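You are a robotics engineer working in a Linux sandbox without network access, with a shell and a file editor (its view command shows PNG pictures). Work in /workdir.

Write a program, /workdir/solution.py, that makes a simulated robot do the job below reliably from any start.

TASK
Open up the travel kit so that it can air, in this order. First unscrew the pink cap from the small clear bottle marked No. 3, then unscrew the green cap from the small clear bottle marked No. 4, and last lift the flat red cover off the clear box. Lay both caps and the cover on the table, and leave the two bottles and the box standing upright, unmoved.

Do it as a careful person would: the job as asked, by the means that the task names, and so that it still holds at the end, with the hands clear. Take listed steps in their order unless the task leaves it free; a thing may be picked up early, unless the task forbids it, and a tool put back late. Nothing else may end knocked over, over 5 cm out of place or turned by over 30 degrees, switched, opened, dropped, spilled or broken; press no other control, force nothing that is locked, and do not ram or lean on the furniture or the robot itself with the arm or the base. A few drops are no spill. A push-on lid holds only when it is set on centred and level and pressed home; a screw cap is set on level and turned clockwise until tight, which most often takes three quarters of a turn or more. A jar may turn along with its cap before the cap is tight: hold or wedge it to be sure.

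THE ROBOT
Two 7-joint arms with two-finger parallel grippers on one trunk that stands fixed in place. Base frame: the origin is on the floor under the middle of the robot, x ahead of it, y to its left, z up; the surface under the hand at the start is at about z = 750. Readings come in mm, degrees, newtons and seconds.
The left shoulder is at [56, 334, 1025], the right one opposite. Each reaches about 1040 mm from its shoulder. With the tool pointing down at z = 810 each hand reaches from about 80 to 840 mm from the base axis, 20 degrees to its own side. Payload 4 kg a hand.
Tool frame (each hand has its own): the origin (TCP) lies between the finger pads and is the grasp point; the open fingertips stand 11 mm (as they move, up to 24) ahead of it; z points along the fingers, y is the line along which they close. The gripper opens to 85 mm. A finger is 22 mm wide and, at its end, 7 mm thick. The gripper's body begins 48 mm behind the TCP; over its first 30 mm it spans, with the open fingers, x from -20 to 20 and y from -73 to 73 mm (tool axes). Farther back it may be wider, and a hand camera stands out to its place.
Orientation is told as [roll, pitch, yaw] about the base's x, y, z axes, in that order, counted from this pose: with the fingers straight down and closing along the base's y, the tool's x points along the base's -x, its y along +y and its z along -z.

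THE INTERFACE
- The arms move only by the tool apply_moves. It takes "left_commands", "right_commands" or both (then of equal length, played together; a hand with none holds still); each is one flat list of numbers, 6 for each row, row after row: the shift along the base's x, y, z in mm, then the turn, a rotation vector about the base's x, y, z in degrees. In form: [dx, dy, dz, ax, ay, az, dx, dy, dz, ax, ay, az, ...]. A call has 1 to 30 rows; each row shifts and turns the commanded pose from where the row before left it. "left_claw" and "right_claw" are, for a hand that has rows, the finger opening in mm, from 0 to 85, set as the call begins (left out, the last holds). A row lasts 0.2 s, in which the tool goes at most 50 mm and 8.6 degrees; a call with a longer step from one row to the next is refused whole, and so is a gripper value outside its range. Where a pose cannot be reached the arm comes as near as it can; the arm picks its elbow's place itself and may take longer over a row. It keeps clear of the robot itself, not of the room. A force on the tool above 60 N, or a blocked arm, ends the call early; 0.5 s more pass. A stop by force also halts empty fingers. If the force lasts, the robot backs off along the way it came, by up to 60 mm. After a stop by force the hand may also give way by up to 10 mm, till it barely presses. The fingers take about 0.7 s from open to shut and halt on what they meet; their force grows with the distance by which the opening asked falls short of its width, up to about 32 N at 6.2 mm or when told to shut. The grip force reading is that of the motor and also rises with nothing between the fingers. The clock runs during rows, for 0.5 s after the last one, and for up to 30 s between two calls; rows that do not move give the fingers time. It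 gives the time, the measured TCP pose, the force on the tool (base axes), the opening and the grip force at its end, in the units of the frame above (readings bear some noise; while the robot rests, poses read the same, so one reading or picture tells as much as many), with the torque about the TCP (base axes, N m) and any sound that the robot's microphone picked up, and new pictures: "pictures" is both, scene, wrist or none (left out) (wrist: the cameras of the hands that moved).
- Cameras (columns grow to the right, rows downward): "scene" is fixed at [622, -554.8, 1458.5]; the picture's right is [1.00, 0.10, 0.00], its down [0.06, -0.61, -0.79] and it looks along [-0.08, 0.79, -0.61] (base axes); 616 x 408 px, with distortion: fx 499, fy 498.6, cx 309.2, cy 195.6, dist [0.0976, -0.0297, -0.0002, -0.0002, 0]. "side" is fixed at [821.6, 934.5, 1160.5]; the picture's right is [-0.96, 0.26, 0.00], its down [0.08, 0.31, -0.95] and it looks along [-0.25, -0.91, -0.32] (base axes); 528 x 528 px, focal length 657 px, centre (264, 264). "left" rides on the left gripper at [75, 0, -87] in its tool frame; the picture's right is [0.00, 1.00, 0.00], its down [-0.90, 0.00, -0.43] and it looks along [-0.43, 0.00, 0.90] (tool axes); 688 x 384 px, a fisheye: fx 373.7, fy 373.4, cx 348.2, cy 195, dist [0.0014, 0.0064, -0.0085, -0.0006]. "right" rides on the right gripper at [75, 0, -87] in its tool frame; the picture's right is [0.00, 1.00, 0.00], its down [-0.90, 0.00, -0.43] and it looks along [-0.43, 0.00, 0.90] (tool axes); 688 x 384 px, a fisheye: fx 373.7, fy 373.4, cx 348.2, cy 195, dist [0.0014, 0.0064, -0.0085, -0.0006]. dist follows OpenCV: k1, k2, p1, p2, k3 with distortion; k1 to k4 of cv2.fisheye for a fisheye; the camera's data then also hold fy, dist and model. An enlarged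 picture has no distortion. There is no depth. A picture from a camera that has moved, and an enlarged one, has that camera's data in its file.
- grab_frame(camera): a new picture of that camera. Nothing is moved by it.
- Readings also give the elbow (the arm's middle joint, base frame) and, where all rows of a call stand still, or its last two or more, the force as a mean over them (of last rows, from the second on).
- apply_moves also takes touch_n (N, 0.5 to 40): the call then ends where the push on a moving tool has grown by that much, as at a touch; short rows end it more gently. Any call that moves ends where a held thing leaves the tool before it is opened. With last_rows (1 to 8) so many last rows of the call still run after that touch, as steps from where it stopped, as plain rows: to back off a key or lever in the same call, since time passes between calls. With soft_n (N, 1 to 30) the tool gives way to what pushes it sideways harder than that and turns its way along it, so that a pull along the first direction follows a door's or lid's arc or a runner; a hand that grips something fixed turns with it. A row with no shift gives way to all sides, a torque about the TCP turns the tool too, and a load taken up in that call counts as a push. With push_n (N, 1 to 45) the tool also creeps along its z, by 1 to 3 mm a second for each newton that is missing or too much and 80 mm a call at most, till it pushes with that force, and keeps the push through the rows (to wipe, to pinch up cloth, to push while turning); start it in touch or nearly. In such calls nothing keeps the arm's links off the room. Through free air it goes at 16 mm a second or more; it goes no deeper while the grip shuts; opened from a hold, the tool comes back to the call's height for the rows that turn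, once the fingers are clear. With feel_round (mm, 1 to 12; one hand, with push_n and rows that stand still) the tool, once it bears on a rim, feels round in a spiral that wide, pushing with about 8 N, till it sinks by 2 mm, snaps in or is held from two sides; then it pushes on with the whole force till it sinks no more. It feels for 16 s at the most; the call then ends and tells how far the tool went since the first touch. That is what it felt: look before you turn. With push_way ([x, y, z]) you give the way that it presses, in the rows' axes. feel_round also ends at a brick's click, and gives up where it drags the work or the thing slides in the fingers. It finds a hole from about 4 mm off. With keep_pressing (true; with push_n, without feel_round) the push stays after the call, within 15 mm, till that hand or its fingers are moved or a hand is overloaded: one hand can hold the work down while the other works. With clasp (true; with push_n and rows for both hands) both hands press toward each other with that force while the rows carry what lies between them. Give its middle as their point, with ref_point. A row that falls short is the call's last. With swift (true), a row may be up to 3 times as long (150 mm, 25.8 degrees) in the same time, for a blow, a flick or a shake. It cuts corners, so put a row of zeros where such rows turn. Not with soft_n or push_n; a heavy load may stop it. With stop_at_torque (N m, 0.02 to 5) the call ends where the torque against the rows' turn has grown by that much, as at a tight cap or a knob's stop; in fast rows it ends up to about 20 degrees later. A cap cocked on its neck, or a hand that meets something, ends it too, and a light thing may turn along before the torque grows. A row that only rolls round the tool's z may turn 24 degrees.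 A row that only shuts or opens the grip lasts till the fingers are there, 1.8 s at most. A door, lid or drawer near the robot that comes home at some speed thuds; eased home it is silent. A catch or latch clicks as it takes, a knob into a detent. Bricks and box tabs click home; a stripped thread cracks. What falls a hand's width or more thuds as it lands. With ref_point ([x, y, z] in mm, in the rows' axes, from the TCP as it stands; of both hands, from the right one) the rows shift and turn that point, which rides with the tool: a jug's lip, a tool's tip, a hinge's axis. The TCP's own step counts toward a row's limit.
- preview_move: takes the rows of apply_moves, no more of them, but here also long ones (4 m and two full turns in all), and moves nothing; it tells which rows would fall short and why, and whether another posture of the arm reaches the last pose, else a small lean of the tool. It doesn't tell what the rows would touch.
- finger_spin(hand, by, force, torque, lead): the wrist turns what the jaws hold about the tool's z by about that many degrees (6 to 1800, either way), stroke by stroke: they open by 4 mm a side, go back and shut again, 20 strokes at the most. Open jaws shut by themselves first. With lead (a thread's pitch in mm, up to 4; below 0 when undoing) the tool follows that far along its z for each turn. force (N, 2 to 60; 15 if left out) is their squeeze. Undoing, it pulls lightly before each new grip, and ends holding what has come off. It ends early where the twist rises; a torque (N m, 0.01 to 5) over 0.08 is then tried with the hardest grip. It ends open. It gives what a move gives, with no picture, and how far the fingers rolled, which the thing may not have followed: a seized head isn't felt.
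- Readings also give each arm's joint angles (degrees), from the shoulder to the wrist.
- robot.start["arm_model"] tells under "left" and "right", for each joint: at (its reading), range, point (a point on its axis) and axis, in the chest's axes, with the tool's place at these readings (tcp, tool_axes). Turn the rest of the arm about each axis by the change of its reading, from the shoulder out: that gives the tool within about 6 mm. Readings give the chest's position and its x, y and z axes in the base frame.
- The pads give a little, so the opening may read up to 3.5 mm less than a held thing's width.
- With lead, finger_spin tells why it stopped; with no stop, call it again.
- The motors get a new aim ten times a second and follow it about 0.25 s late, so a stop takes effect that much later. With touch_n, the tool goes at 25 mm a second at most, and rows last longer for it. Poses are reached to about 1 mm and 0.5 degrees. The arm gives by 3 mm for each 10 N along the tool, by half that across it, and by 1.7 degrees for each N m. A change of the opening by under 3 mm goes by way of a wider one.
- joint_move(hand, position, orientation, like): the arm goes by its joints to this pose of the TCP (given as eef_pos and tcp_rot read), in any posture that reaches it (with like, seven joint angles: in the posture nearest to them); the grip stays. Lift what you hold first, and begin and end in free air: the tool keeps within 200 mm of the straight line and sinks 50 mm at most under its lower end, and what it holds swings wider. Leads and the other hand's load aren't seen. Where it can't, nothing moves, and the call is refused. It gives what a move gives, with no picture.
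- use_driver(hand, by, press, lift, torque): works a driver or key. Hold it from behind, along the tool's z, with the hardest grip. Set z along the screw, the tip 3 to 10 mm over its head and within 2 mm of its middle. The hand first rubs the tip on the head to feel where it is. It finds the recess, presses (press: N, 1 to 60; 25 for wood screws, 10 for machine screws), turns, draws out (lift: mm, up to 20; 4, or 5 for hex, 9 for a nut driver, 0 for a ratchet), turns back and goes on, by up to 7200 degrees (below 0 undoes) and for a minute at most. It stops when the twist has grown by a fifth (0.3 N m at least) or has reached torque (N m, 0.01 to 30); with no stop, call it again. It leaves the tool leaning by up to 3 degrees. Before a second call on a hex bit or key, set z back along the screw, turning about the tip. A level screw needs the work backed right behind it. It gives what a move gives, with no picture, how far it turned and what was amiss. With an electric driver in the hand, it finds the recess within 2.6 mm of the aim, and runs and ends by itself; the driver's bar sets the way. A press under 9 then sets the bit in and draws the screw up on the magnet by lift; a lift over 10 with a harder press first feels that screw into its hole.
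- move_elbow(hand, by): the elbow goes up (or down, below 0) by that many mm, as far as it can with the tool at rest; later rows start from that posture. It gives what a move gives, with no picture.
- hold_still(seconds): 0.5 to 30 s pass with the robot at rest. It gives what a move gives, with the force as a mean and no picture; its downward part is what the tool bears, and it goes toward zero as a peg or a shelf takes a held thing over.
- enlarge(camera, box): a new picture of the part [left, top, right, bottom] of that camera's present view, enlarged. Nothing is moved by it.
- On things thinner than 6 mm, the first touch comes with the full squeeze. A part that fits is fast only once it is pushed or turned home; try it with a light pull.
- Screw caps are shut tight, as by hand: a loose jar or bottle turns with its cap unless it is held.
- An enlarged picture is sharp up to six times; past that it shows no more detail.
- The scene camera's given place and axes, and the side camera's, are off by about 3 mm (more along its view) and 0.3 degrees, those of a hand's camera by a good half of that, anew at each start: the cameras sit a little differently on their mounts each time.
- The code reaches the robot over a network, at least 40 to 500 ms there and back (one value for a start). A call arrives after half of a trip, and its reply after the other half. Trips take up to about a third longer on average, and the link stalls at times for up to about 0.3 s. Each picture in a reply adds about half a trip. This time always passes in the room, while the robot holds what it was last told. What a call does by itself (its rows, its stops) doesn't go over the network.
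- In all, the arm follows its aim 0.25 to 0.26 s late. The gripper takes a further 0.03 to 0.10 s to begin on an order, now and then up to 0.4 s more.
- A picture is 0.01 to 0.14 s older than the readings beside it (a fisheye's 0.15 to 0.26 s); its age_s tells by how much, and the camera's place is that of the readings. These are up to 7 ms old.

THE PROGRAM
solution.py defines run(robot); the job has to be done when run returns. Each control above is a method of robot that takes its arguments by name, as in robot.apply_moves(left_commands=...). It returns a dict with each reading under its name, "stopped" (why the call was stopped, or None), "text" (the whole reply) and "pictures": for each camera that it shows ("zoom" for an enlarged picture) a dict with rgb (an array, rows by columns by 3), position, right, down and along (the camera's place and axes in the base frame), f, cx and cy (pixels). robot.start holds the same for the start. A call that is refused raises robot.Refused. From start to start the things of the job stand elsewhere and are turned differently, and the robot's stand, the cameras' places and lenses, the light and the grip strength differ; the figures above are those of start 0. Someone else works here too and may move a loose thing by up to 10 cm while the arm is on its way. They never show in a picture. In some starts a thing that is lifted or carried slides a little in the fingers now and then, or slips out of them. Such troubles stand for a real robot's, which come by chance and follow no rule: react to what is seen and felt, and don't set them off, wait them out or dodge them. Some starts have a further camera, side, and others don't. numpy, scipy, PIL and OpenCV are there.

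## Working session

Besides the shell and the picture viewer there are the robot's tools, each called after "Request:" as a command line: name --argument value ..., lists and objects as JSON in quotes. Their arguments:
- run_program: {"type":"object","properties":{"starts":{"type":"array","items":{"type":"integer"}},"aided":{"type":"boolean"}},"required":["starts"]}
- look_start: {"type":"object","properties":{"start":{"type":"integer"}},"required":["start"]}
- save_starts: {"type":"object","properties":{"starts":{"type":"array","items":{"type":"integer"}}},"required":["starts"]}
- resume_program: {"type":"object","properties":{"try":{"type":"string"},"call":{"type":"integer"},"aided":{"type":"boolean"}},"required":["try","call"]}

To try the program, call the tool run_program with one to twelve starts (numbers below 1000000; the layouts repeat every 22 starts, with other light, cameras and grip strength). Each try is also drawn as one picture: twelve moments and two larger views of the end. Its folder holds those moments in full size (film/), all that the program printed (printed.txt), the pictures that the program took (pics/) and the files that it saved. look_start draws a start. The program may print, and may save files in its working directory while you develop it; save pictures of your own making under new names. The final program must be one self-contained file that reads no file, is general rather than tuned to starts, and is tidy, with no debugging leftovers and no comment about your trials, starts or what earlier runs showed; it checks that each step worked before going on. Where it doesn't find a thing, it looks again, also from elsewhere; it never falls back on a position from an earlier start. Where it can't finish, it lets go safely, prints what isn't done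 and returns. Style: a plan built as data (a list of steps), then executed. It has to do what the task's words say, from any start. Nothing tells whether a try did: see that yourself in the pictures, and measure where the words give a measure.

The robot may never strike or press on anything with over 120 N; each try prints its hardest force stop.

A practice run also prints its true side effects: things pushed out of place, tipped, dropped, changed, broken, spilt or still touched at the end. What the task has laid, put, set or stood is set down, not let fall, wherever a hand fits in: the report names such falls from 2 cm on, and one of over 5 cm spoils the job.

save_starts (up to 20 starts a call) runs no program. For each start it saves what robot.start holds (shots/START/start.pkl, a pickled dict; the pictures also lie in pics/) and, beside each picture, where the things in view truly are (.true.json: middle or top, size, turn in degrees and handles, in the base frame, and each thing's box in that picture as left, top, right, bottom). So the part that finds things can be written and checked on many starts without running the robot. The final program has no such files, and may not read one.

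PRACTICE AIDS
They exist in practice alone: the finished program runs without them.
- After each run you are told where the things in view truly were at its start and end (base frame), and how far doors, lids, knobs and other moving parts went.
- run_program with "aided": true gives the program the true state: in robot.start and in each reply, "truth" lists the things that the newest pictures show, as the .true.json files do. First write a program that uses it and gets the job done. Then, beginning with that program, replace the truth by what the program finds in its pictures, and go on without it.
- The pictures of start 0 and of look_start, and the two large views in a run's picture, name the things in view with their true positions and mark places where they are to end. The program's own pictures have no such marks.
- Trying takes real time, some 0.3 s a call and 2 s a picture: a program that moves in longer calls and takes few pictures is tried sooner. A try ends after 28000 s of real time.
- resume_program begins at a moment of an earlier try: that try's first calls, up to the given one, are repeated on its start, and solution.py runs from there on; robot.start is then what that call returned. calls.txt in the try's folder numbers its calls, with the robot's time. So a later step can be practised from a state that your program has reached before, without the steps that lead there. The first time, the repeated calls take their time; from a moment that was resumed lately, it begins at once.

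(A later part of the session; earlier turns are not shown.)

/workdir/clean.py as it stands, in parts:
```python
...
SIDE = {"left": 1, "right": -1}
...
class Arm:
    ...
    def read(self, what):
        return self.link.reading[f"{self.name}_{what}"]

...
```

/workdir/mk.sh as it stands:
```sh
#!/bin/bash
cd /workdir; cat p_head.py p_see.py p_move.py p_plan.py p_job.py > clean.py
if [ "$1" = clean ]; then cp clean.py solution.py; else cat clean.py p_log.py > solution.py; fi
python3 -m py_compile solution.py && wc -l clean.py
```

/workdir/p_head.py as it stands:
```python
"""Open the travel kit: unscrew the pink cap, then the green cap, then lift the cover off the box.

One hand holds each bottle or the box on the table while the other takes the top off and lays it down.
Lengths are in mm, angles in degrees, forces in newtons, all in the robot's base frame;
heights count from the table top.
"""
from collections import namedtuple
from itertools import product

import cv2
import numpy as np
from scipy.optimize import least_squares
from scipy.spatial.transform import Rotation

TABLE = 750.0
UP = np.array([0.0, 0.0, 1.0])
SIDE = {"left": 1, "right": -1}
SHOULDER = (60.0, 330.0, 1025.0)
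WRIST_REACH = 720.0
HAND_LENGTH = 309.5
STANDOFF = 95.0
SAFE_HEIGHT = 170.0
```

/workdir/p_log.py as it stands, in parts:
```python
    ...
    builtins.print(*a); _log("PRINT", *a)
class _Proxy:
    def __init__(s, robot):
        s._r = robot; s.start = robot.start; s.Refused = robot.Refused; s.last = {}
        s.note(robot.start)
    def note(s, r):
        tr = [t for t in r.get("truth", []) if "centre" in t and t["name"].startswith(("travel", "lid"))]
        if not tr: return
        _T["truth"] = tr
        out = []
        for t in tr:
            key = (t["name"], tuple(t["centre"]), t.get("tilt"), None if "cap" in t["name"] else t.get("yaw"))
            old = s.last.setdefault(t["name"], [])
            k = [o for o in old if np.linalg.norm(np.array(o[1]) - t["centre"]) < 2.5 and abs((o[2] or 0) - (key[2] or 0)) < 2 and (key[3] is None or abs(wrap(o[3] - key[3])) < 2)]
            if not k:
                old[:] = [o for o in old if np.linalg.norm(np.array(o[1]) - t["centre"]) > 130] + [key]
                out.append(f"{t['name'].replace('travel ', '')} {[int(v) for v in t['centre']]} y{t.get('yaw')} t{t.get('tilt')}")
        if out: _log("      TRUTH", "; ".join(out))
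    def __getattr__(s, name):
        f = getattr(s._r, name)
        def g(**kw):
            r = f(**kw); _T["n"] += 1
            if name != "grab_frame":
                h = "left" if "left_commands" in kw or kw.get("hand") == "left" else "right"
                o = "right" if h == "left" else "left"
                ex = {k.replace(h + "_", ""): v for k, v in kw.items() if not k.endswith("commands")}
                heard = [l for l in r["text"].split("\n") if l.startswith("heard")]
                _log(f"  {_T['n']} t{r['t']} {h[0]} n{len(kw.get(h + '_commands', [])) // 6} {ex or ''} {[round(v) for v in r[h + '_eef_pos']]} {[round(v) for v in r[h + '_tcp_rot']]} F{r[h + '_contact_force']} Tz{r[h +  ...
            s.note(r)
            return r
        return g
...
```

```bash
cd /workdir; cut -c1-200 runs/010_start1/log.txt | awk 'NR<=60 || /STEP|SEE|TRUTH|STOP|heard/'
```

```text
      TRUTH bottle [790, 151, 790] y-90.0 t0; bottle [730, -319, 790] y-90.0 t0; box [470, -99, 780] y0.0 t0; lid [470, -99, 809] y0.0 t0; bottle cap [790, 151, 823] y-90.0 t0; bottle cap [730, -319, 
STEP find the bottles and the box
  1 t4.9 l n20  [470, 370, 1040] [0, 25, 155] F[-0.3, 0.8, 0.1] Tz-0.01 w84.8/85.2 q[-18, 2, 0, 110, -22, 50, 55] 
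  2 t9.6 r n20  [471, -371, 1040] [0, 25, -155] F[-1.3, 0.3, -0.5] Tz-0.03 w85.2/84.8 q[-50, 4, -33, 109, -18, 49, 51] 
    SEE 6 cover h59.5 views 8 [469.7 -96.9] yaw -0.1 s 0.98 err [-0.3  2.1]
    SEE 6 pink h73.5 views 8 [788.5 152.3] yaw 0.0 s 0.94 err [-1.5  1.3]
    SEE 6 green h73.5 views 8 [ 729.3 -318.8] yaw 0.0 s 0.90 err [-0.7  0.2]
STEP hold the bottle with the pink cap
    SEE 10 cover h59.5 views 4 [471.  -96.6] yaw -0.2 s 0.97 err [1.  2.4]
    SEE 10 pink h73.5 views 4 [788.6 155.4] yaw 0.0 s 0.93 err [-1.4  4.4]
    SEE 10 green h73.5 views 4 [ 729.5 -318.4] yaw 0.0 s 0.84 err [-0.5  0.6]
    STATION left -69 shift [0. 0.] (12, 54)
  11 t14.1 l n1 {'claw': 75} [470, 370, 1040] [0, 25, 155] F[0.7, 0.1, 0.0] Tz-0.01 w75.1/85.2 q[-18, 2, 0, 110, -22, 50, 55] 
  12 t17.9 l n15  [758, 238, 923] [0, 70, 111] F[0.2, 0.3, 0.7] Tz0.01 w75.1/85.2 q[-28, 65, -25, 65, -55, 61, 118] 
    SEE 13 pink h73.5 views 1 [788.5 148.2] yaw 0.0 s 0.96 err [-1.5 -2.8]
  14 t19.9 l n5  [757, 234, 814] [0, 70, 111] F[0.7, 0.3, 0.3] Tz0.05 w75.1/85.2 q[-27, 76, -25, 63, -56, 58, 127] 
    SEE 15 pink h73.5 views 1 [788.8 143.8] yaw 0.0 s 0.94 err [-1.2 -7.2]
  16 t23.0 l n5 {'touch_n': 4} [773, 187, 797] [0, 70, 111] F[-1.0, -0.2, -0.2] Tz-0.01 w75.1/85.2 q[-23, 78, -26, 60, -57, 55, 127] 
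    SEE 17 pink h73.5 views 1 [788.7 147.2] yaw 0.0 s 0.95 err [-1.3 -3.8]
  18 t25.6 l n4 {'touch_n': 4} [785, 158, 785] [0, 70, 111] F[0.0, 0.4, 0.3] Tz-0.02 w75.1/85.2 q[-20, 80, -27, 58, -57, 53, 127] 
    SEE 19 pink h73.5 views 1 [788.5 147. ] yaw 0.0 s 0.93 err [-1.5 -4. ]
  20 t26.7 l n1 {'touch_n': 4} [785, 157, 785] [0, 70, 111] F[-0.1, -0.7, -0.3] Tz0.0 w75.1/85.2 q[-20, 80, -27, 58, -57, 53, 127] 
  21 t28.2 l n1 {'claw': 0} [786, 158, 785] [0, 70, 111] F[-0.7, 0.2, 0.1] Tz-0.02 w33.1/85.2 q[-20, 80, -27, 58, -57, 53, 127] 
STEP reach for the pink cap
  22 t29.7 r n1 {'claw': 40} [470, -370, 1039] [0, 25, -155] F[-0.2, 0.2, -0.6] Tz0.0 w40.4/33.1 q[-50, 4, -33, 110, -18, 49, 51] 
  23 t33.5 r n15  [720, 102, 957] [0, 60, -147] F[0.1, -0.2, 0.2] Tz0.01 w40.4/33.1 q[32, 44, -1, 89, -3, -13, 4] 
    SEE 24 pink h73.5 views 1 [788.3 149.5] yaw 0.0 s 0.96 err [ 0.3 -0.5]
  25 t35.6 r n6  [749, 124, 856] [0, 60, -147] F[0.2, 0.7, 0.6] Tz-0.01 w40.4/33.1 q[32, 57, -2, 82, -3, -20, 4] 
    SEE 26 pink h73.5 views 1 [788.4 149.6] yaw 0.0 s 0.98 err [ 0.4 -0.4]
  27 t38.2 r n6 {'touch_n': 5} [779, 143, 835] [0, 60, -147] F[-0.1, -0.3, -1.0] Tz0.01 w40.4/33.1 q[32, 63, -1, 73, -3, -16, 4] 
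STEP unscrew the pink cap
  28 t39.8 r n3  [777, 147, 836] [0, 60, -168] F[0.0, 0.5, 0.8] Tz0.0 w40.4/33.1 q[63, 73, 48, 66, -40, 1, -14] 
  29 t40.9 r n1 {'claw': 0} [777, 147, 835] [0, 60, -168] F[0.7, 1.3, 0.2] Tz0.05 w25.5/33.1 q[63, 73, 48, 67, -40, 1, -14] 
      TRUTH bottle [788, 149, 790] y-90.0 t0; bottle cap [788, 149, 824] y-90.0 t0
  30 t43.1 r n6  [781, 139, 836] [0, 60, -126] F[0.3, 1.4, 0.3] Tz0.0 w25.5/33.1 q[4, 74, -46, 64, 37, 0, 15] 
  31 t44.2 r n1 {'claw': 38} [781, 139, 836] [0, 60, -126] F[0.2, -0.3, 1.0] Tz0.02 w38.0/33.1 q[4, 74, -46, 65, 37, 0, 15] 
  32 t47.2 r n6  [776, 145, 835] [0, 60, -168] F[-0.2, -0.1, -0.2] Tz0.03 w38.0/33.1 q[63, 72, 47, 67, -34, 1, -18] 
  33 t48.3 r n1 {'claw': 0} [776, 146, 835] [0, 60, -168] F[-1.3, 1.9, 0.0] Tz0.04 w25.9/33.1 q[63, 72, 47, 67, -34, 0, -18] 
  34 t50.8 r n6  [781, 139, 835] [0, 60, -126] F[-1.5, 1.2, -0.8] Tz0.04 w25.9/33.1 q[4, 74, -47, 64, 41, 0, 12] 
  35 t52.6 r n1 {'claw': 38} [781, 140, 836] [0, 60, -126] F[1.3, 0.4, 0.5] Tz0.02 w38.0/33.1 q[5, 74, -45, 65, 40, 0, 11] 
  36 t54.8 r n6  [777, 145, 836] [-1, 60, -169] F[0.2, 0.2, 0.0] Tz0.01 w38.0/33.1 q[62, 72, 46, 67, -37, 0, -16] 
  37 t55.9 r n1 {'claw': 0} [776, 147, 835] [0, 60, -168] F[1.4, 1.3, 0.5] Tz0.02 w26.0/33.1 q[63, 72, 47, 67, -37, 1, -16] 
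  38 t58.1 r n6  [781, 139, 836] [0, 60, -126] F[0.8, 1.3, 1.1] Tz0.03 w26.0/33.1 q[4, 74, -46, 65, 37, 0, 15] 
  39 t59.2 r n1 {'claw': 38} [782, 139, 836] [0, 60, -126] F[0.1, -1.2, -1.2] Tz-0.01 w38.0/33.1 q[4, 74, -46, 65, 37, 0, 15] 
  40 t61.5 r n6  [777, 147, 836] [0, 60, -168] F[0.4, -0.7, -0.7] Tz0.03 w38.0/33.1 q[63, 72, 47, 66, -32, 1, -21] 
  41 t62.8 r n1 {'claw': 0} [776, 147, 835] [0, 60, -168] F[0.0, -0.7, -0.1] Tz0.01 w25.9/33.1 q[63, 73, 47, 66, -32, 1, -21] 
  42 t65.0 r n6  [781, 139, 836] [0, 60, -126] F[0.0, 0.1, 0.8] Tz-0.02 w25.9/33.1 q[5, 74, -45, 65, 37, 0, 15] 
      TRUTH bottle [788, 149, 790] y-88.0 t0
  43 t66.1 r n1 {'claw': 38} [781, 139, 836] [0, 60, -126] F[0.4, 0.2, -0.2] Tz0.03 w38.0/33.1 q[5, 74, -46, 65, 37, 0, 15] 
  44 t69.1 r n6  [778, 146, 835] [0, 60, -168] F[0.5, 0.9, 0.3] Tz0.01 w38.0/33.1 q[63, 72, 47, 66, -35, 1, -18] 
  45 t70.2 r n1 {'claw': 0} [777, 147, 835] [0, 60, -168] F[-1.4, 2.1, 0.6] Tz0.06 w26.4/33.1 q[63, 72, 47, 66, -35, 1, -18] 
  46 t72.4 r n6  [781, 139, 835] [0, 60, -126] F[-0.3, 3.3, 0.8] Tz-0.01 w26.4/33.1 q[4, 74, -46, 65, 43, 0, 10] 
  47 t74.3 r n1 {'claw': 38} [781, 139, 836] [0, 60, -126] F[0.4, 0.2, -0.3] Tz-0.03 w38.0/33.1 q[4, 74, -46, 65, 43, 0, 10] 
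  48 t77.2 r n6  [777, 145, 834] [0, 60, -168] F[0.8, 0.5, 0.3] Tz-0.01 w38.0/33.1 q[63, 72, 47, 67, -30, 1, -23] 
  49 t78.3 r n1 {'claw': 0} [776, 146, 834] [0, 60, -168] F[-1.0, 2.3, -0.3] Tz0.07 w25.7/33.1 q[63, 72, 47, 67, -30, 1, -23] 
  50 t80.5 r n6  [781, 139, 834] [0, 60, -126] F[-0.4, 3.1, 0.5] Tz0.0 w25.7/32.8 q[4, 75, -46, 64, 43, 0, 10] 
  51 t82.9 r n1 {'claw': 38} [782, 139, 835] [0, 60, -126] F[-0.7, 0.7, -0.4] Tz0.0 w38.0/32.8 q[4, 75, -47, 64, 43, 1, 11] 
  52 t85.8 r n6  [778, 144, 835] [0, 60, -168] F[-0.9, 0.1, 0.2] Tz0.02 w38.0/32.8 q[63, 72, 47, 67, -29, 1, -24] 
  53 t86.9 r n1 {'claw': 0} [776, 146, 835] [0, 60, -168] F[-1.7, 2.7, -0.8] Tz0.06 w25.9/32.8 q[63, 72, 47, 67, -29, 1, -23] 
  54 t89.7 r n9  [782, 138, 836] [0, 60, -126] F[-1.1, 1.6, -0.4] Tz0.0 w25.9/32.8 q[4, 74, -46, 65, 40, 0, 12] 
      TRUTH bottle [788, 147, 792] y-88.0 t0; bottle cap [788, 147, 828] y-159.0 t0
  56 t93.2 r n9 {'touch_n': 4} [781, 137, 840] [0, 60, -126] F[-1.0, 1.3, 0.1] Tz0.03 w25.9/32.8 q[4, 74, -46, 65, 40, 1, 12] STOP stopped in row 4 (right hand): the force on the tool changed by as mu
      TRUTH bottle [788, 147, 795] y-88.0 t0; bottle cap [788, 147, 831] y-159.0 t0
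      TRUTH bottle [789, 149, 793] y-88.0 t0; bottle cap [789, 149, 829] y-158.0 t0
      TRUTH bottle [788, 147, 795] y-88.0 t0; bottle cap [788, 147, 831] y-159.0 t0
      TRUTH bottle [788, 150, 794] y-85.0 t0; bottle cap [788, 150, 830] y-116.0 t0
  63 t107.3 r n9 {'touch_n': 4} [782, 141, 847] [0, 60, -126] F[0.8, 1.4, 1.9] Tz0.02 w26.1/32.2 q[4, 73, -46, 65, 46, 0, 6] STOP stopped in row 5 (right hand): the force on the tool changed by as muc
      TRUTH bottle [787, 147, 796] y-86.0 t1; bottle cap [787, 147, 833] y-116.0 t1
      TRUTH bottle [787, 147, 793] y-86.0 t0; bottle cap [786, 148, 829] y-116.0 t0
      TRUTH bottle [788, 147, 797] y-86.0 t1; bottle cap [787, 147, 834] y-116.0 t1
      TRUTH bottle cap [786, 149, 837] y-74.0 t1
      TRUTH bottle cap [786, 150, 863] y-74.0 t1
STEP lay the pink cap on the table
      TRUTH bottle cap [733, 88, 782] y-96.0 t1
  72 t128.3 r n21 {'touch_n': 2.0} [724, 81, 772] [0, 60, -148] F[0.5, 0.1, 0.6] Tz0.01 w25.8/32.2 q[32, 63, 1, 90, 1, -34, -2] STOP stopped in row 14 (right hand): the force on the tool changed by as
      TRUTH bottle cap [734, 88, 769] y-96.0 t1
      TRUTH bottle cap [734, 87, 761] y-97.0 t0
STEP leave the bottle of the pink cap standing
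      TRUTH bottle [788, 147, 790] y-84.0 t0
STEP hold the bottle with the green cap
    SEE 84 cover h59.5 views 4 [470.9 -96.7] yaw -0.1 s 0.97 err [0.9 2.3]
    SEE 84 green h73.5 views 4 [ 729.5 -318.4] yaw 0.0 s 0.84 err [-0.5  0.6]
      TRUTH bottle cap [1091, -375, 823] y-115.0 t0; bottle cap [1096, -457, 823] y-128.0 t0; bottle [1091, -375, 790] y-115.0 t0; bottle [1096, -457, 790] y-128.0 t0
      TRUTH bottle cap [1091, -375, 823] y-115.0 t0; bottle cap [1096, -457, 823] y-128.0 t0; bottle [1091, -375, 790] y-115.0 t0; bottle [1096, -457, 790] y-128.0 t0
    SEE 87 green h73.5 views 1 [ 730.2 -320. ] yaw 0.0 s 0.92 err [ 0.2 -1. ]
      TRUTH bottle cap [1091, -375, 823] y-115.0 t0; bottle [1091, -375, 790] y-115.0 t0; bottle cap [1096, -457, 823] y-128.0 t0; bottle [1096, -457, 790] y-128.0 t0
      TRUTH bottle cap [1091, -375, 823] y-115.0 t0; bottle [1091, -375, 790] y-115.0 t0; bottle cap [1096, -457, 823] y-128.0 t0; bottle [1096, -457, 790] y-128.0 t0
    SEE 89 green h73.5 views 1 [ 730.8 -318.4] yaw 0.0 s 0.94 err [0.8 0.6]
      TRUTH bottle [1091, -375, 790] y-115.0 t0; bottle cap [1091, -375, 823] y-115.0 t0; bottle [1096, -457, 790] y-128.0 t0; bottle cap [1096, -457, 823] y-128.0 t0
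      TRUTH bottle [1091, -375, 790] y-115.0 t0; bottle cap [1091, -375, 823] y-115.0 t0; bottle [1096, -457, 790] y-128.0 t0; bottle cap [1096, -457, 823] y-128.0 t0
    SEE 91 green h73.5 views 1 [ 730.6 -318.9] yaw 0.0 s 0.96 err [0.6 0.1]
      TRUTH bottle [1091, -375, 790] y-115.0 t0; bottle cap [1091, -375, 823] y-115.0 t0; bottle [1096, -457, 790] y-128.0 t0; bottle cap [1096, -457, 823] y-128.0 t0
      TRUTH bottle [1091, -375, 790] y-115.0 t0; bottle cap [1091, -375, 823] y-115.0 t0; bottle [1096, -457, 790] y-128.0 t0; bottle cap [1096, -457, 823] y-128.0 t0
    SEE 93 green h73.5 views 1 [ 730.4 -319. ] yaw 0.0 s 0.97 err [ 0.4 -0. ]
      TRUTH bottle [1091, -375, 790] y-115.0 t0; bottle cap [1091, -375, 823] y-115.0 t0; bottle [1096, -457, 790] y-128.0 t0; bottle cap [1096, -457, 823] y-128.0 t0
      TRUTH bottle [1091, -375, 790] y-115.0 t0; bottle cap [1091, -375, 823] y-115.0 t0; bottle [1096, -457, 790] y-128.0 t0; bottle cap [1096, -457, 823] y-128.0 t0
STEP reach for the green cap
      TRUTH bottle [1091, -375, 790] y-115.0 t0; bottle cap [1091, -375, 823] y-115.0 t0; bottle [1096, -457, 790] y-128.0 t0; bottle cap [1096, -457, 823] y-128.0 t0
      TRUTH bottle [1091, -375, 790] y-115.0 t0; bottle cap [1091, -375, 823] y-115.0 t0; bottle [1096, -457, 790] y-128.0 t0; bottle cap [1096, -457, 823] y-128.0 t0
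      TRUTH bottle [1091, -375, 790] y-115.0 t0; bottle cap [1091, -375, 823] y-115.0 t0; bottle [1096, -457, 790] y-128.0 t0; bottle cap [1096, -457, 823] y-128.0 t0
    SEE 98 green h73.5 views 1 [ 729.6 -322.8] yaw 0.0 s 0.94 err [-1.4 -2.8]
      TRUTH bottle [1091, -375, 790] y-115.0 t0; bottle cap [1091, -375, 823] y-115.0 t0; bottle [1096, -457, 790] y-128.0 t0; bottle cap [1096, -457, 823] y-128.0 t0
      TRUTH bottle [1091, -375, 790] y-115.0 t0; bottle cap [1091, -375, 823] y-115.0 t0; bottle [1096, -457, 790] y-128.0 t0; bottle cap [1096, -457, 823] y-128.0 t0
    SEE 100 green h73.5 views 1 [ 729.7 -322.8] yaw 0.0 s 0.93 err [-1.3 -2.8]
      TRUTH bottle [1091, -375, 790] y-115.0 t0; bottle cap [1091, -375, 823] y-115.0 t0; bottle [1096, -457, 790] y-128.0 t0; bottle cap [1096, -457, 823] y-128.0 t0
STEP unscrew the green cap
      TRUTH bottle [1091, -375, 790] y-115.0 t0; bottle cap [1091, -375, 823] y-115.0 t0; bottle [1096, -457, 790] y-128.0 t0; bottle cap [1096, -457, 823] y-128.0 t0
      TRUTH bottle [1091, -375, 790] y-115.0 t0; bottle cap [1091, -375, 823] y-115.0 t0; bottle [1096, -457, 790] y-128.0 t0; bottle cap [1096, -457, 823] y-128.0 t0
      TRUTH bottle [1091, -375, 790] y-115.0 t0; bottle cap [1091, -375, 823] y-115.0 t0; bottle [1096, -457, 790] y-128.0 t0; bottle cap [1096, -457, 823] y-128.0 t0
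      TRUTH bottle [1091, -375, 790] y-115.0 t0; bottle cap [1091, -375, 823] y-115.0 t0; bottle [1096, -457, 790] y-128.0 t0; bottle cap [1096, -457, 823] y-128.0 t0
      TRUTH bottle [1091, -375, 790] y-115.0 t0; bottle cap [1091, -375, 823] y-115.0 t0; bottle [1096, -457, 790] y-128.0 t0; bottle cap [1096, -457, 823] y-128.0 t0
      TRUTH bottle [1091, -375, 790] y-115.0 t0; bottle cap [1091, -375, 823] y-115.0 t0; bottle [1096, -457, 790] y-128.0 t0; bottle cap [1096, -457, 823] y-128.0 t0
      TRUTH bottle [1091, -375, 790] y-115.0 t0; bottle cap [1091, -375, 823] y-115.0 t0; bottle [1096, -457, 790] y-128.0 t0; bottle cap [1096, -457, 823] y-128.0 t0
      TRUTH bottle [1091, -375, 790] y-115.0 t0; bottle cap [1091, -375, 823] y-115.0 t0; bottle [1096, -457, 790] y-128.0 t0; bottle cap [1096, -457, 823] y-128.0 t0
      TRUTH bottle [1091, -375, 790] y-115.0 t0; bottle cap [1091, -375, 823] y-115.0 t0; bottle [1096, -457, 790] y-128.0 t0; bottle cap [1096, -457, 823] y-128.0 t0
      TRUTH bottle [1091, -375, 790] y-115.0 t0; bottle cap [1091, -375, 823] y-115.0 t0; bottle [1096, -457, 790] y-128.0 t0; bottle cap [1096, -457, 823] y-128.0 t0
      TRUTH bottle [1091, -375, 790] y-115.0 t0; bottle cap [1091, -375, 823] y-115.0 t0; bottle [1096, -457, 790] y-128.0 t0; bottle cap [1096, -457, 823] y-128.0 t0
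      TRUTH bottle [1091, -375, 790] y-115.0 t0; bottle cap [1091, -375, 823] y-115.0 t0; bottle [1096, -457, 790] y-128.0 t0; bottle cap [1096, -457, 823] y-128.0 t0
      TRUTH bottle [1091, -375, 790] y-115.0 t0; bottle cap [1091, -375, 823] y-115.0 t0; bottle [1096, -457, 790] y-128.0 t0; bottle cap [1096, -457, 823] y-128.0 t0
      TRUTH bottle [1091, -375, 790] y-115.0 t0; bottle cap [1091, -375, 823] y-115.0 t0; bottle [1096, -457, 790] y-128.0 t0; bottle cap [1096, -457, 823] y-128.0 t0
      TRUTH bottle [1091, -375, 790] y-115.0 t0; bottle cap [1091, -375, 823] y-115.0 t0; bottle [1096, -457, 790] y-128.0 t0; bottle cap [1096, -457, 823] y-128.0 t0
      TRUTH bottle [1091, -375, 790] y-115.0 t0; bottle cap [1091, -375, 823] y-115.0 t0; bottle [1096, -457, 790] y-128.0 t0; bottle cap [1096, -457, 823] y-128.0 t0
      TRUTH bottle [1091, -375, 790] y-115.0 t0; bottle cap [1091, -375, 823] y-115.0 t0; bottle [1096, -457, 790] y-128.0 t0; bottle cap [1096, -457, 823] y-128.0 t0
      TRUTH bottle [1091, -375, 790] y-115.0 t0; bottle cap [1091, -375, 823] y-115.0 t0; bottle [1096, -457, 790] y-128.0 t0; bottle cap [1096, -457, 823] y-128.0 t0
      TRUTH bottle [1091, -375, 790] y-115.0 t0; bottle cap [1091, -375, 823] y-115.0 t0; bottle [1096, -457, 790] y-128.0 t0; bottle cap [1096, -457, 823] y-128.0 t0
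      TRUTH bottle [1091, -375, 790] y-115.0 t0; bottle cap [1091, -375, 823] y-115.0 t0; bottle [1096, -457, 790] y-128.0 t0; bottle cap [1096, -457, 823] y-128.0 t0
      TRUTH bottle [1091, -375, 790] y-115.0 t0; bottle cap [1091, -375, 823] y-115.0 t0; bottle [1096, -457, 790] y-128.0 t0; bottle cap [1096, -457, 823] y-128.0 t0
      TRUTH bottle [1091, -375, 790] y-115.0 t0; bottle cap [1091, -375, 823] y-115.0 t0; bottle [1096, -457, 790] y-128.0 t0; bottle cap [1096, -457, 823] y-128.0 t0
      TRUTH bottle cap [730, -320, 826] y157.0 t0; bottle [1091, -375, 790] y-115.0 t0; bottle cap [1091, -375, 823] y-115.0 t0; bottle [1096, -457, 790] y-128.0 t0; bottle cap [1096, -457, 823] y-128
      TRUTH bottle [1091, -375, 790] y-115.0 t0; bottle cap [1091, -375, 823] y-115.0 t0; bottle [1096, -457, 790] y-128.0 t0; bottle cap [1096, -457, 823] y-128.0 t0
      TRUTH bottle [1091, -375, 790] y-115.0 t0; bottle cap [1091, -375, 823] y-115.0 t0; bottle [1096, -457, 790] y-128.0 t0; bottle cap [1096, -457, 823] y-128.0 t0
      TRUTH bottle [1091, -375, 790] y-115.0 t0; bottle cap [1091, -375, 823] y-115.0 t0; bottle [1096, -457, 790] y-128.0 t0; bottle cap [1096, -457, 823] y-128.0 t0
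      TRUTH bottle [1091, -375, 790] y-115.0 t0; bottle cap [1091, -375, 823] y-115.0 t0; bottle [1096, -457, 790] y-128.0 t0; bottle cap [1096, -457, 823] y-128.0 t0
      TRUTH bottle [1091, -375, 790] y-115.0 t0; bottle cap [1091, -375, 823] y-115.0 t0; bottle [1096, -457, 790] y-128.0 t0; bottle cap [1096, -457, 823] y-128.0 t0
  130 t226.2 l n9 {'touch_n': 4} [719, -315, 840] [-1, 60, 156] F[0.9, 1.1, 0.6] Tz-0.01 w25.8/33.7 q[68, 79, 53, 47, -31, 13, -26] STOP stopped in row 4 (left hand): the force on the tool changed by 
      TRUTH bottle [730, -319, 793] y-90.0 t1; bottle cap [730, -320, 829] y-161.0 t1; bottle [1091, -375, 790] y-115.0 t0; bottle cap [1091, -375, 823] y-115.0 t0; bottle [1096, -457, 790] y-128.0 t0
      TRUTH bottle [1091, -375, 790] y-115.0 t0; bottle cap [1091, -375, 823] y-115.0 t0; bottle [1096, -457, 790] y-128.0 t0; bottle cap [1096, -457, 823] y-128.0 t0
      TRUTH bottle [1091, -375, 790] y-115.0 t0; bottle cap [1091, -375, 823] y-115.0 t0; bottle [1096, -457, 790] y-128.0 t0; bottle cap [1096, -457, 823] y-128.0 t0
      TRUTH bottle [1091, -375, 790] y-115.0 t0; bottle cap [1091, -375, 823] y-115.0 t0; bottle [1096, -457, 790] y-128.0 t0; bottle cap [1096, -457, 823] y-128.0 t0
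      TRUTH bottle [1091, -375, 790] y-115.0 t0; bottle cap [1091, -375, 823] y-115.0 t0; bottle [1096, -457, 790] y-128.0 t0; bottle cap [1096, -457, 823] y-128.0 t0
      TRUTH bottle [1091, -375, 790] y-115.0 t0; bottle cap [1091, -375, 823] y-115.0 t0; bottle [1096, -457, 790] y-128.0 t0; bottle cap [1096, -457, 823] y-128.0 t0
      TRUTH bottle cap [728, -319, 831] y-121.0 t0; bottle [1091, -375, 790] y-115.0 t0; bottle cap [1091, -375, 823] y-115.0 t0; bottle [1096, -457, 790] y-128.0 t0; bottle cap [1096, -457, 823] y-12
      TRUTH bottle [1091, -375, 790] y-115.0 t0; bottle cap [1091, -375, 823] y-115.0 t0; bottle [1096, -457, 790] y-128.0 t0; bottle cap [1096, -457, 823] y-128.0 t0
      TRUTH bottle cap [730, -319, 829] y-121.0 t0; bottle [1091, -375, 790] y-115.0 t0; bottle cap [1091, -375, 823] y-115.0 t0; bottle [1096, -457, 790] y-128.0 t0; bottle cap [1096, -457, 823] y-12
      TRUTH bottle [1091, -375, 790] y-115.0 t0; bottle cap [1091, -375, 823] y-115.0 t0; bottle [1096, -457, 790] y-128.0 t0; bottle cap [1096, -457, 823] y-128.0 t0
      TRUTH bottle [1091, -375, 790] y-115.0 t0; bottle cap [1091, -375, 823] y-115.0 t0; bottle [1096, -457, 790] y-128.0 t0; bottle cap [1096, -457, 823] y-128.0 t0
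      TRUTH bottle [1091, -375, 790] y-115.0 t0; bottle cap [1091, -375, 823] y-115.0 t0; bottle [1096, -457, 790] y-128.0 t0; bottle cap [1096, -457, 823] y-128.0 t0
      TRUTH bottle cap [728, -320, 832] y-80.0 t1; bottle [1091, -375, 790] y-115.0 t0; bottle cap [1091, -375, 823] y-115.0 t0; bottle [1096, -457, 790] y-128.0 t0; bottle cap [1096, -457, 823] y-128
      TRUTH bottle cap [725, -322, 860] y-80.0 t0; bottle [1091, -375, 790] y-115.0 t0; bottle cap [1091, -375, 823] y-115.0 t0; bottle [1096, -457, 790] y-128.0 t0; bottle cap [1096, -457, 823] y-128
STEP lay the green cap on the table
      TRUTH bottle cap [612, -293, 783] y-80.0 t1; bottle [1091, -375, 790] y-115.0 t0; bottle cap [1091, -375, 823] y-115.0 t0; bottle [1096, -457, 790] y-128.0 t0; bottle cap [1096, -457, 823] y-128
  145 t260.6 l n21 {'touch_n': 2.0} [606, -291, 771] [1, 60, 152] F[0.6, -0.4, 0.4] Tz0.03 w25.5/33.7 q[77, 74, 40, 75, -28, -11, -23] STOP stopped in row 14 (left hand): the force on the tool changed
      TRUTH bottle cap [612, -293, 769] y-80.0 t1; bottle [1091, -375, 790] y-115.0 t0; bottle cap [1091, -375, 823] y-115.0 t0; bottle [1096, -457, 790] y-128.0 t0; bottle cap [1096, -457, 823] y-128
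      TRUTH bottle cap [609, -295, 761] y-80.0 t0; bottle [1091, -375, 790] y-115.0 t0; bottle cap [1091, -375, 823] y-115.0 t0; bottle [1096, -457, 790] y-128.0 t0; bottle cap [1096, -457, 823] y-128
      TRUTH bottle [1091, -375, 790] y-115.0 t0; bottle cap [1091, -375, 823] y-115.0 t0; bottle [1096, -457, 790] y-128.0 t0; bottle cap [1096, -457, 823] y-128.0 t0
      TRUTH bottle [1091, -375, 790] y-115.0 t0; bottle cap [1091, -375, 823] y-115.0 t0; bottle [1096, -457, 790] y-128.0 t0; bottle cap [1096, -457, 823] y-128.0 t0
      TRUTH bottle [1091, -375, 790] y-115.0 t0; bottle cap [1091, -375, 823] y-115.0 t0; bottle [1096, -457, 790] y-128.0 t0; bottle cap [1096, -457, 823] y-128.0 t0
STEP leave the bottle of the green cap standing
      TRUTH bottle [730, -318, 790] y-89.0 t0; bottle [1091, -375, 790] y-115.0 t0; bottle cap [1091, -375, 823] y-115.0 t0; bottle [1096, -457, 790] y-128.0 t0; bottle cap [1096, -457, 823] y-128.0 t
      TRUTH bottle cap [1091, -375, 823] y-115.0 t0; bottle [1091, -375, 790] y-115.0 t0; bottle cap [1096, -457, 823] y-128.0 t0; bottle [1096, -457, 790] y-128.0 t0
      TRUTH bottle cap [1091, -375, 823] y-115.0 t0; bottle cap [1096, -457, 823] y-128.0 t0; bottle [1091, -375, 790] y-115.0 t0; bottle [1096, -457, 790] y-128.0 t0
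STEP hold the box
    SEE 157 cover h59.5 views 4 [470.6 -96.4] yaw -0.1 s 0.97 err [0.6 2.6]
    SEE 160 cover h59.5 views 1 [ 472.9 -101.3] yaw -0.2 s 0.96 err [ 2.9 -2.3]
    SEE 162 cover h59.5 views 1 [ 466.2 -101.5] yaw -0.0 s 0.92 err [-3.8 -2.5]
    SEE 164 cover h59.5 views 1 [ 469.1 -101.4] yaw 0.0 s 0.92 err [-0.9 -2.4]
STEP lift the cover off
    SEE 169 cover h59.5 views 1 [ 468.2 -100.2] yaw 0.6 s 0.98 err [-2.8 -0.2]
  171 t307.1 r n17 {'touch_n': 2.0} [432, -143, 838] [0, 0, -180] F[-0.2, 0.7, 0.8] Tz0.0 w29.9/77.2 q[-1, 37, -41, 108, 34, 46, -58] STOP stopped in row 14 (right hand): the force on the tool changed
  174 t314.4 r n18  [433, -142, 862] [0, 0, -180] F[-0.2, 0.0, -0.3] Tz0.0 w12.2/77.2 q[-2, 35, -43, 106, 31, 50, -56] heard: pop 
      TRUTH lid [472, -98, 834] y0.0 t0
STEP lay the cover on the table
      TRUTH lid [471, -254, 778] y0.0 t2
  176 t321.1 r n26 {'touch_n': 2.0} [435, -297, 800] [0, 0, -180] F[0.2, 0.3, 0.9] Tz0.05 w12.2/77.2 q[-22, 38, -38, 118, 40, 36, -43] STOP stopped in row 10 (right hand): the force on the tool change
      TRUTH lid [473, -254, 770] y0.0 t1
STEP leave the box standing
```

```bash
cd /workdir; cut -c1-200 runs/010_start0/log.txt | awk 'NR<=45' ; echo ...; tail -22 runs/010_start0/log.txt | cut -c1-200
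```

```text
      TRUTH bottle [840, 392, 790] y-90.0 t0; bottle [780, -78, 790] y-90.0 t0; box [520, 142, 780] y0.0 t0; lid [520, 142, 809] y0.0 t0; bottle cap [780, -78, 823] y-90.0 t0
STEP find the bottles and the box
  1 t5.0 l n20  [470, 370, 1039] [0, 25, 155] F[-0.2, -0.4, 0.0] Tz0.03 w85.2/85.3 q[-79, 10, -69, 109, -7, 47, 41] 
      TRUTH bottle cap [840, 392, 823] y-90.0 t0
  2 t10.0 r n20  [470, -371, 1041] [0, 25, -155] F[0.5, -0.3, -0.3] Tz0.0 w85.3/85.2 q[-13, 2, 6, 111, -23, 50, 56] 
    SEE 6 cover h59.5 views 8 [522.2 141.2] yaw 0.5 s 0.98 err [ 2.2 -0.8]
    SEE 6 pink h73.5 views 8 [836.8 395. ] yaw 0.0 s 0.91 err [-3.2  3. ]
    SEE 6 green h73.5 views 8 [781.  -81.8] yaw 0.0 s 0.82 err [ 1.  -3.8]
STEP hold the bottle with the pink cap
    SEE 10 cover h59.5 views 4 [518.6 139.4] yaw 0.2 s 0.97 err [-1.4 -2.6]
    SEE 10 pink h73.5 views 4 [836.8 395. ] yaw 0.0 s 0.90 err [-3.2  3. ]
    SEE 10 green h73.5 views 4 [780.9 -81.8] yaw 0.0 s 0.79 err [ 0.9 -3.8]
    STATION left -54 shift [-58. -55.] (28, 58)
  11 t18.5 l n1 {'claw': 75} [470, 370, 1039] [0, 25, 155] F[0.7, 0.1, 0.8] Tz0.01 w75.4/85.3 q[-79, 10, -69, 109, -7, 47, 41] 
  12 t22.5 l n14  [785, 468, 922] [0, 70, 126] F[0.4, 0.4, 1.0] Tz0.01 w75.4/85.3 q[-53, 85, -74, 48, 5, 59, 87] 
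    SEE 13 pink h73.5 views 1 [838.4 392. ] yaw 0.0 s 0.93 err [-1.6  0. ]
  14 t25.3 l n5  [784, 463, 814] [0, 70, 126] F[-0.5, -1.1, 0.6] Tz0.07 w75.4/85.3 q[-52, 95, -75, 46, 8, 56, 94] 
    SEE 15 pink h73.5 views 1 [838.5 392.1] yaw 0.0 s 0.93 err [-1.5  0.1]
  16 t28.8 l n5 {'touch_n': 4} [810, 430, 797] [0, 70, 126] F[-0.3, -0.5, 0.1] Tz0.01 w75.4/85.3 q[-47, 96, -74, 43, 7, 54, 95] 
    SEE 17 pink h73.5 views 1 [838.8 391.8] yaw 0.0 s 0.95 err [-1.2 -0.2]
  18 t32.2 l n4 {'touch_n': 4} [831, 399, 785] [0, 70, 126] F[-0.8, -0.8, -0.3] Tz0.01 w75.4/85.3 q[-43, 98, -75, 41, 7, 53, 95] 
    SEE 19 pink h73.5 views 1 [838.9 391.6] yaw 0.0 s 0.96 err [-1.1 -0.4]
  20 t34.1 l n1 {'touch_n': 4} [832, 399, 786] [0, 70, 126] F[-0.4, -0.8, 0.3] Tz0.0 w75.4/85.3 q[-43, 98, -75, 40, 7, 53, 95] 
  21 t35.7 l n1 {'claw': 0} [832, 400, 785] [0, 70, 126] F[0.8, -0.2, -0.3] Tz0.0 w33.6/85.3 q[-43, 98, -75, 40, 7, 53, 95] 
  22 t38.5 l n9  [774, 345, 790] [0, 70, 126] F[-0.2, -0.1, -0.1] Tz-0.03 w33.6/85.3 q[-51, 95, -72, 67, 8, 35, 93] 
      TRUTH bottle [781, 336, 794] y-91.0 t0; bottle cap [781, 336, 828] y-91.0 t0
  23 t40.9 l n6 {'touch_n': 2.0} [774, 346, 786] [0, 70, 126] F[0.7, -0.2, 0.7] Tz-0.02 w33.6/85.3 q[-51, 96, -72, 66, 8, 36, 93] STOP stopped in row 6 (left hand): the force on the tool changed by as
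      TRUTH bottle [781, 337, 790] y-91.0 t0; bottle cap [781, 337, 823] y-91.0 t0
STEP reach for the pink cap
  24 t42.8 r n1 {'claw': 40} [470, -370, 1041] [0, 25, -155] F[0.8, 0.1, -0.2] Tz-0.04 w40.2/33.6 q[-12, 2, 6, 111, -23, 50, 56] 
  25 t47.8 r n20  [721, 283, 963] [0, 60, -137] F[0.7, 0.9, 0.8] Tz0.03 w40.2/33.6 q[43, 56, 1, 59, -15, 3, 15] 
    SEE 26 pink h73.5 views 1 [779.2 338.2] yaw 0.0 s 0.97 err [-1.8  1.2]
  27 t50.8 r n6  [745, 304, 858] [0, 60, -137] F[-0.3, -0.4, -0.2] Tz0.02 w40.2/33.6 q[42, 69, -1, 51, -14, -1, 15] 
    SEE 28 pink h73.5 views 1 [779.1 337.8] yaw 0.0 s 0.96 err [-1.9  0.8]
  29 t54.2 r n6 {'touch_n': 5} [771, 330, 838] [0, 60, -137] F[-0.5, 0.8, 0.1] Tz-0.01 w40.2/33.6 q[43, 77, 4, 35, -16, 7, 12] 
STEP unscrew the pink cap
  30 t56.1 r n2  [770, 332, 838] [0, 60, -152] F[0.3, 0.3, 0.2] Tz0.02 w40.2/33.6 q[58, 84, 50, 28, -30, 18, -24] 
  31 t57.5 r n1 {'claw': 0} [770, 331, 837] [0, 60, -152] F[-0.1, -0.8, -0.9] Tz-0.02 w26.6/33.6 q[58, 84, 50, 28, -29, 18, -24] 
  32 t59.9 r n4  [773, 326, 838] [0, 60, -122] F[1.0, -2.8, -0.2] Tz-0.05 w26.6/33.6 q[31, 83, -29, 26, -10, 18, 45] 
  33 t61.3 r n1 {'claw': 38} [773, 327, 839] [0, 60, -122] F[0.3, -0.3, -0.3] Tz0.0 w38.1/33.6 q[31, 83, -29, 26, -10, 18, 46] 
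  34 t64.4 r n4  [769, 332, 837] [-1, 60, -152] F[-0.5, -0.7, 0.6] Tz0.04 w38.1/33.6 q[58, 84, 50, 29, -31, 18, -23] 
  35 t66.0 r n1 {'claw': 0} [770, 332, 837] [0, 60, -152] F[0.6, -2.2, 0.8] Tz-0.02 w26.3/33.6 q[58, 84, 50, 29, -31, 18, -23] 
  36 t68.3 r n4  [774, 327, 838] [0, 60, -122] F[2.5, -4.0, 0.2] Tz-0.01 w26.3/33.6 q[31, 83, -28, 26, -11, 18, 46] 
  37 t70.5 r n1 {'claw': 38} [774, 327, 838] [0, 60, -122] F[0.0, 0.7, -0.3] Tz0.0 w38.3/33.6 q[31, 83, -27, 26, -12, 18, 46] 
  38 t73.6 r n4  [770, 332, 838] [0, 60, -152] F[-0.4, 0.2, -0.5] Tz0.0 w38.3/33.6 q[58, 84, 51, 28, -32, 18, -23] 
...
  79 t156.6 r n1 {'claw': 38} [774, 328, 837] [0, 60, -122] F[0.3, 0.3, -0.3] Tz0.0 w38.3/33.6 q[31, 83, -28, 25, -9, 19, 44] 
  80 t159.1 r n4  [772, 335, 836] [0, 61, -152] F[0.4, 0.3, 0.1] Tz-0.02 w38.3/33.6 q[57, 85, 51, 26, -28, 19, -27] 
  81 t160.7 r n1 {'claw': 0} [772, 332, 836] [1, 61, -151] F[0.9, -2.2, 0.8] Tz-0.01 w26.1/33.6 q[57, 85, 51, 26, -28, 19, -26] 
  82 t163.7 r n7  [774, 330, 836] [1, 60, -121] F[-0.4, -2.4, 0.7] Tz-0.03 w26.1/33.6 q[31, 84, -29, 24, -9, 18, 45] 
  83 t166.7 r n6  [774, 331, 840] [0, 61, -122] F[0.3, -0.2, -0.3] Tz0.01 w26.1/33.6 q[31, 83, -29, 25, -9, 18, 45] 
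      TRUTH bottle cap [777, 335, 832] y-88.0 t1
  84 t169.5 r n9 {'touch_n': 4} [774, 329, 867] [0, 61, -122] F[0.8, -0.6, 0.2] Tz0.01 w26.1/33.6 q[31, 81, -28, 26, -9, 19, 43] 
      TRUTH bottle cap [777, 334, 859] y-88.0 t1
STEP lay the pink cap on the table
  85 t172.9 r n11  [753, 252, 784] [0, 61, -120] F[1.2, 0.4, 0.6] Tz0.03 w26.1/33.6 q[16, 83, -46, 50, -2, 4, 58] 
      TRUTH bottle cap [755, 256, 777] y-89.0 t1
  86 t176.8 r n21 {'touch_n': 2.0} [754, 251, 771] [0, 61, -120] F[-0.1, -0.8, 1.7] Tz0.03 w26.1/33.6 q[16, 85, -47, 49, -1, 4, 59] STOP stopped in row 15 (right hand): the force on the tool changed b
      TRUTH bottle cap [756, 255, 764] y-89.0 t1
  87 t178.4 r n1 {'claw': 50} [754, 251, 771] [0, 61, -120] F[0.4, 0.4, 0.8] Tz-0.02 w49.5/33.6 q[16, 85, -47, 49, -1, 4, 59] 
      TRUTH bottle cap [757, 254, 761] y-90.0 t0
  88 t180.6 r n6  [718, 191, 811] [0, 61, -120] F[0.5, 0.2, 0.1] Tz0.03 w49.5/33.6 q[6, 77, -49, 70, 0, -4, 59] 
  89 t182.2 r n3  [717, 192, 920] [-1, 60, -120] F[-1.0, 0.3, -0.3] Tz0.02 w49.5/33.6 q[8, 64, -44, 70, -5, 3, 52] 
  90 t187.6 r n21  [470, -369, 1041] [0, 25, -155] F[-0.5, -0.8, 0.0] Tz-0.02 w49.5/33.6 q[-38, 3, -20, 110, -21, 49, 53] 
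STEP leave the bottle of the pink cap standing
  91 t190.3 l n9  [828, 394, 792] [2, 70, 127] F[0.2, 0.7, -0.3] Tz-0.02 w33.6/49.5 q[-43, 97, -74, 42, 6, 53, 94] 
      TRUTH bottle [834, 386, 796] y-92.0 t2
PRINT Stopped: the left hand fell short: out of reach. Not done: leave the bottle of the pink cap standing; hold the bottle with the green cap; reach for the green cap; unscrew the green cap; lay the 
```

View /workdir/runs/010_start1/film.png

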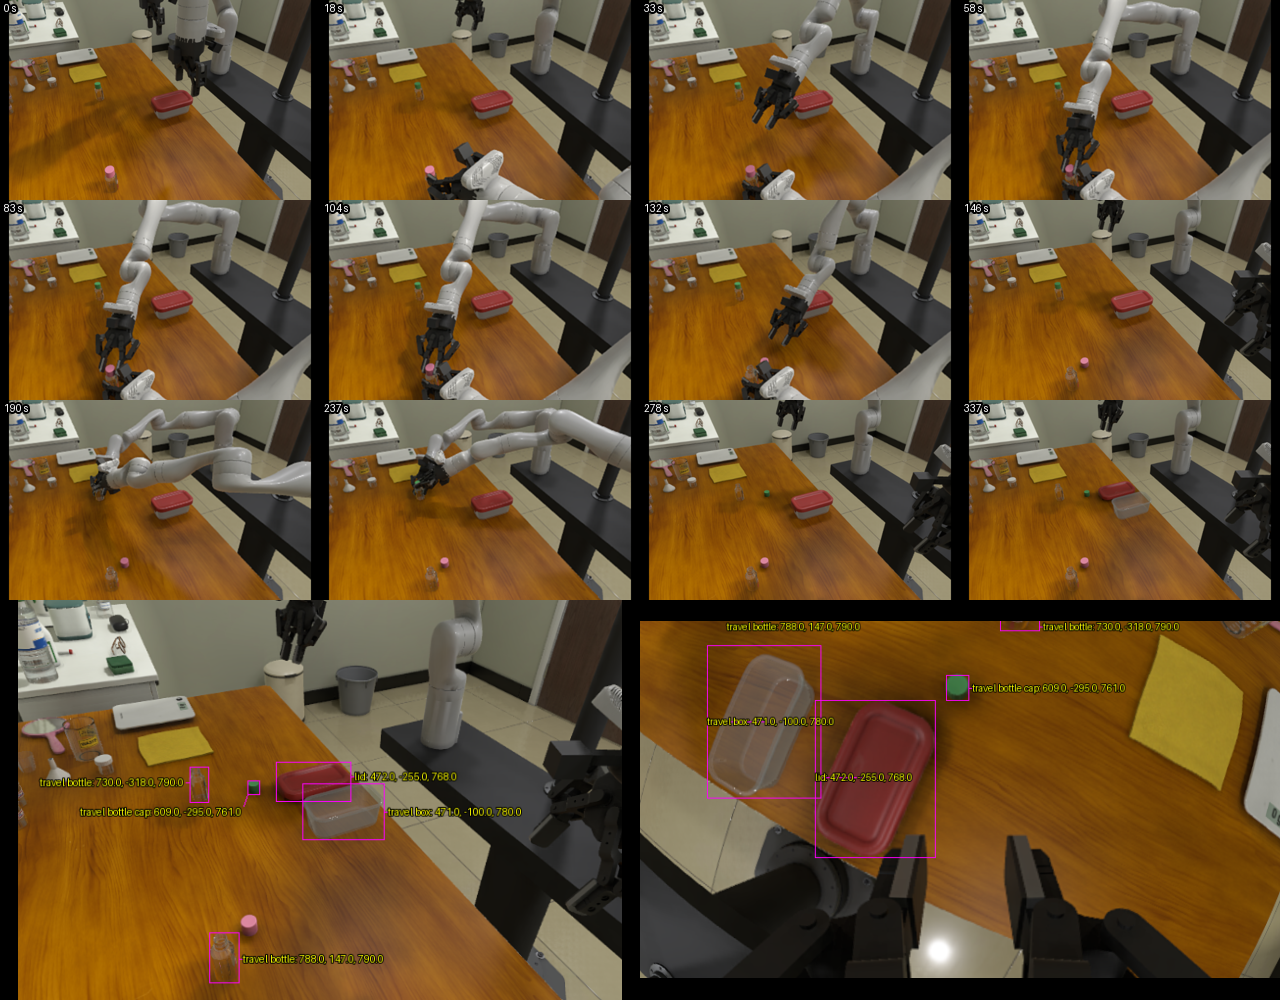

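```bash
cd /workdir; python3 - <<'E'
s=open('p_log.py').read()
s=s.replace('''t["name"].startswith(("travel", "lid"))]''','''t["name"].startswith(("travel", "lid")) and s.ours(t)]''')
s=s.replace('''    def note(s, r):''','''    def ours(s, t):
        if t["name"] == "travel box": s.box = getattr(s, "box", None) or t["centre"]
        b = getattr(s, "box", None) or [520, 0]
        return t["centre"][0] < b[0] + 520
    def note(s, r):''')
s=s.replace('''*heard, (''','''*heard, _drift(r, h, kw), (''')
s=s.replace('''class _Proxy:''','''_CMD = {}
def _drift(r, h, kw):
    out = ""
    for k in SIDE:
        p = np.array(r[k + "_eef_pos"])
        if k not in _CMD: continue
        _CMD[k] = _CMD[k] + np.reshape(kw.get(k + "_commands", [0] * 6), (-1, 6))[:, :3].sum(0)
        if k == h and r["stopped"]: _CMD[k] = p
        out += f" d{k[0]}{(p - _CMD[k]).round(1).tolist()}"
        if k != h: out += f"F{r[k + '_contact_force']}"
    return out
class _Proxy:''')
s=s.replace('''        s.note(robot.start)''','''        s.note(robot.start); _CMD.update({k: np.array(robot.start[k + "_eef_pos"]) for k in SIDE})''')
open('p_log.py','w').write(s)
E
./mk.sh; head -30 runs/010_start0/calls.txt | cut -c1-200
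```

```text
626 clean.py
1 5.0 s apply_moves
2 10.0 s apply_moves
3 10.4 s grab_frame
4 11.2 s grab_frame
5 11.9 s grab_frame
6 12.6 s grab_frame
7 14.2 s grab_frame
8 15.0 s grab_frame
9 15.7 s grab_frame
10 16.4 s grab_frame
11 18.5 s apply_moves
12 22.5 s apply_moves
13 23.0 s grab_frame
14 25.3 s apply_moves
15 25.8 s grab_frame
16 28.8 s apply_moves
17 29.3 s grab_frame
18 32.2 s apply_moves
19 32.6 s grab_frame
20 34.1 s apply_moves
21 35.7 s apply_moves
22 38.5 s apply_moves
23 40.9 s apply_moves
24 42.8 s apply_moves
25 47.8 s apply_moves
26 48.3 s grab_frame
27 50.8 s apply_moves
28 51.2 s grab_frame
29 54.2 s apply_moves
30 56.1 s apply_moves
```

Request:
run_program --starts '[0]' --aided true

```text
start 0: the program crashed; ended at 0 s after 0 calls; force stops 0; side effects: none; picture: runs/011_start0/film.png
truly, at the start (base frame, mm): travel bottle middle [840.0, 392.0, 790.0], turned -90.0 degrees; travel bottle middle [780.0, -78.0, 790.0], turned -90.0 degrees; travel box middle [520.0, 142.0, 780.0], turned 0.0 degrees; lid middle [520.0, 142.0, 809.0], turned 0.0 degrees; travel bottle cap middle [780.0, -78.0, 823.0], turned -90.0 degrees
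truly, at the end (base frame, mm): travel bottle middle [840.0, 392.0, 790.0], turned -90.0 degrees; travel bottle middle [780.0, -78.0, 790.0], turned -90.0 degrees; travel box middle [520.0, 142.0, 780.0], turned 0.0 degrees; lid middle [520.0, 142.0, 809.0], turned 0.0 degrees; travel bottle cap middle [780.0, -78.0, 823.0], turned -90.0 degrees
Traceback (most recent call last):
  File "solution.py", line 701, in run
    try: _run(_Proxy(robot))
              ~~~~~~^^^^^^^
  File "solution.py", line 650, in __init__
    s.note(robot.start); _CMD.update({k: np.array(robot.start[k + "_eef_pos"]) for k in SIDE})
    ~~~~~~^^^^^^^^^^^^^
  File "solution.py", line 656, in note
    tr = [t for t in r.get("truth", []) if "centre" in t and t["name"].startswith(("travel", "lid")) and s.ours(t)]
                                                                                                         ~~~~~~^^^
  File "solution.py", line 654, in ours
    return t["centre"][0] < b[0] + 520
                            ~^^^
TypeError: 'function' object is not subscriptable
```

```bash
cd /workdir; sed -i 's/s.box = getattr(s, "box", None) or t\["centre"\]/s.box = s.box or t["centre"]/; s/b = getattr(s, "box", None) or \[520, 0\]/b = s.box or [520, 0]/; s/s.last = {}$/s.last = {}; s.box = None/' p_log.py; ./mk.sh
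```

```text
626 clean.py
```

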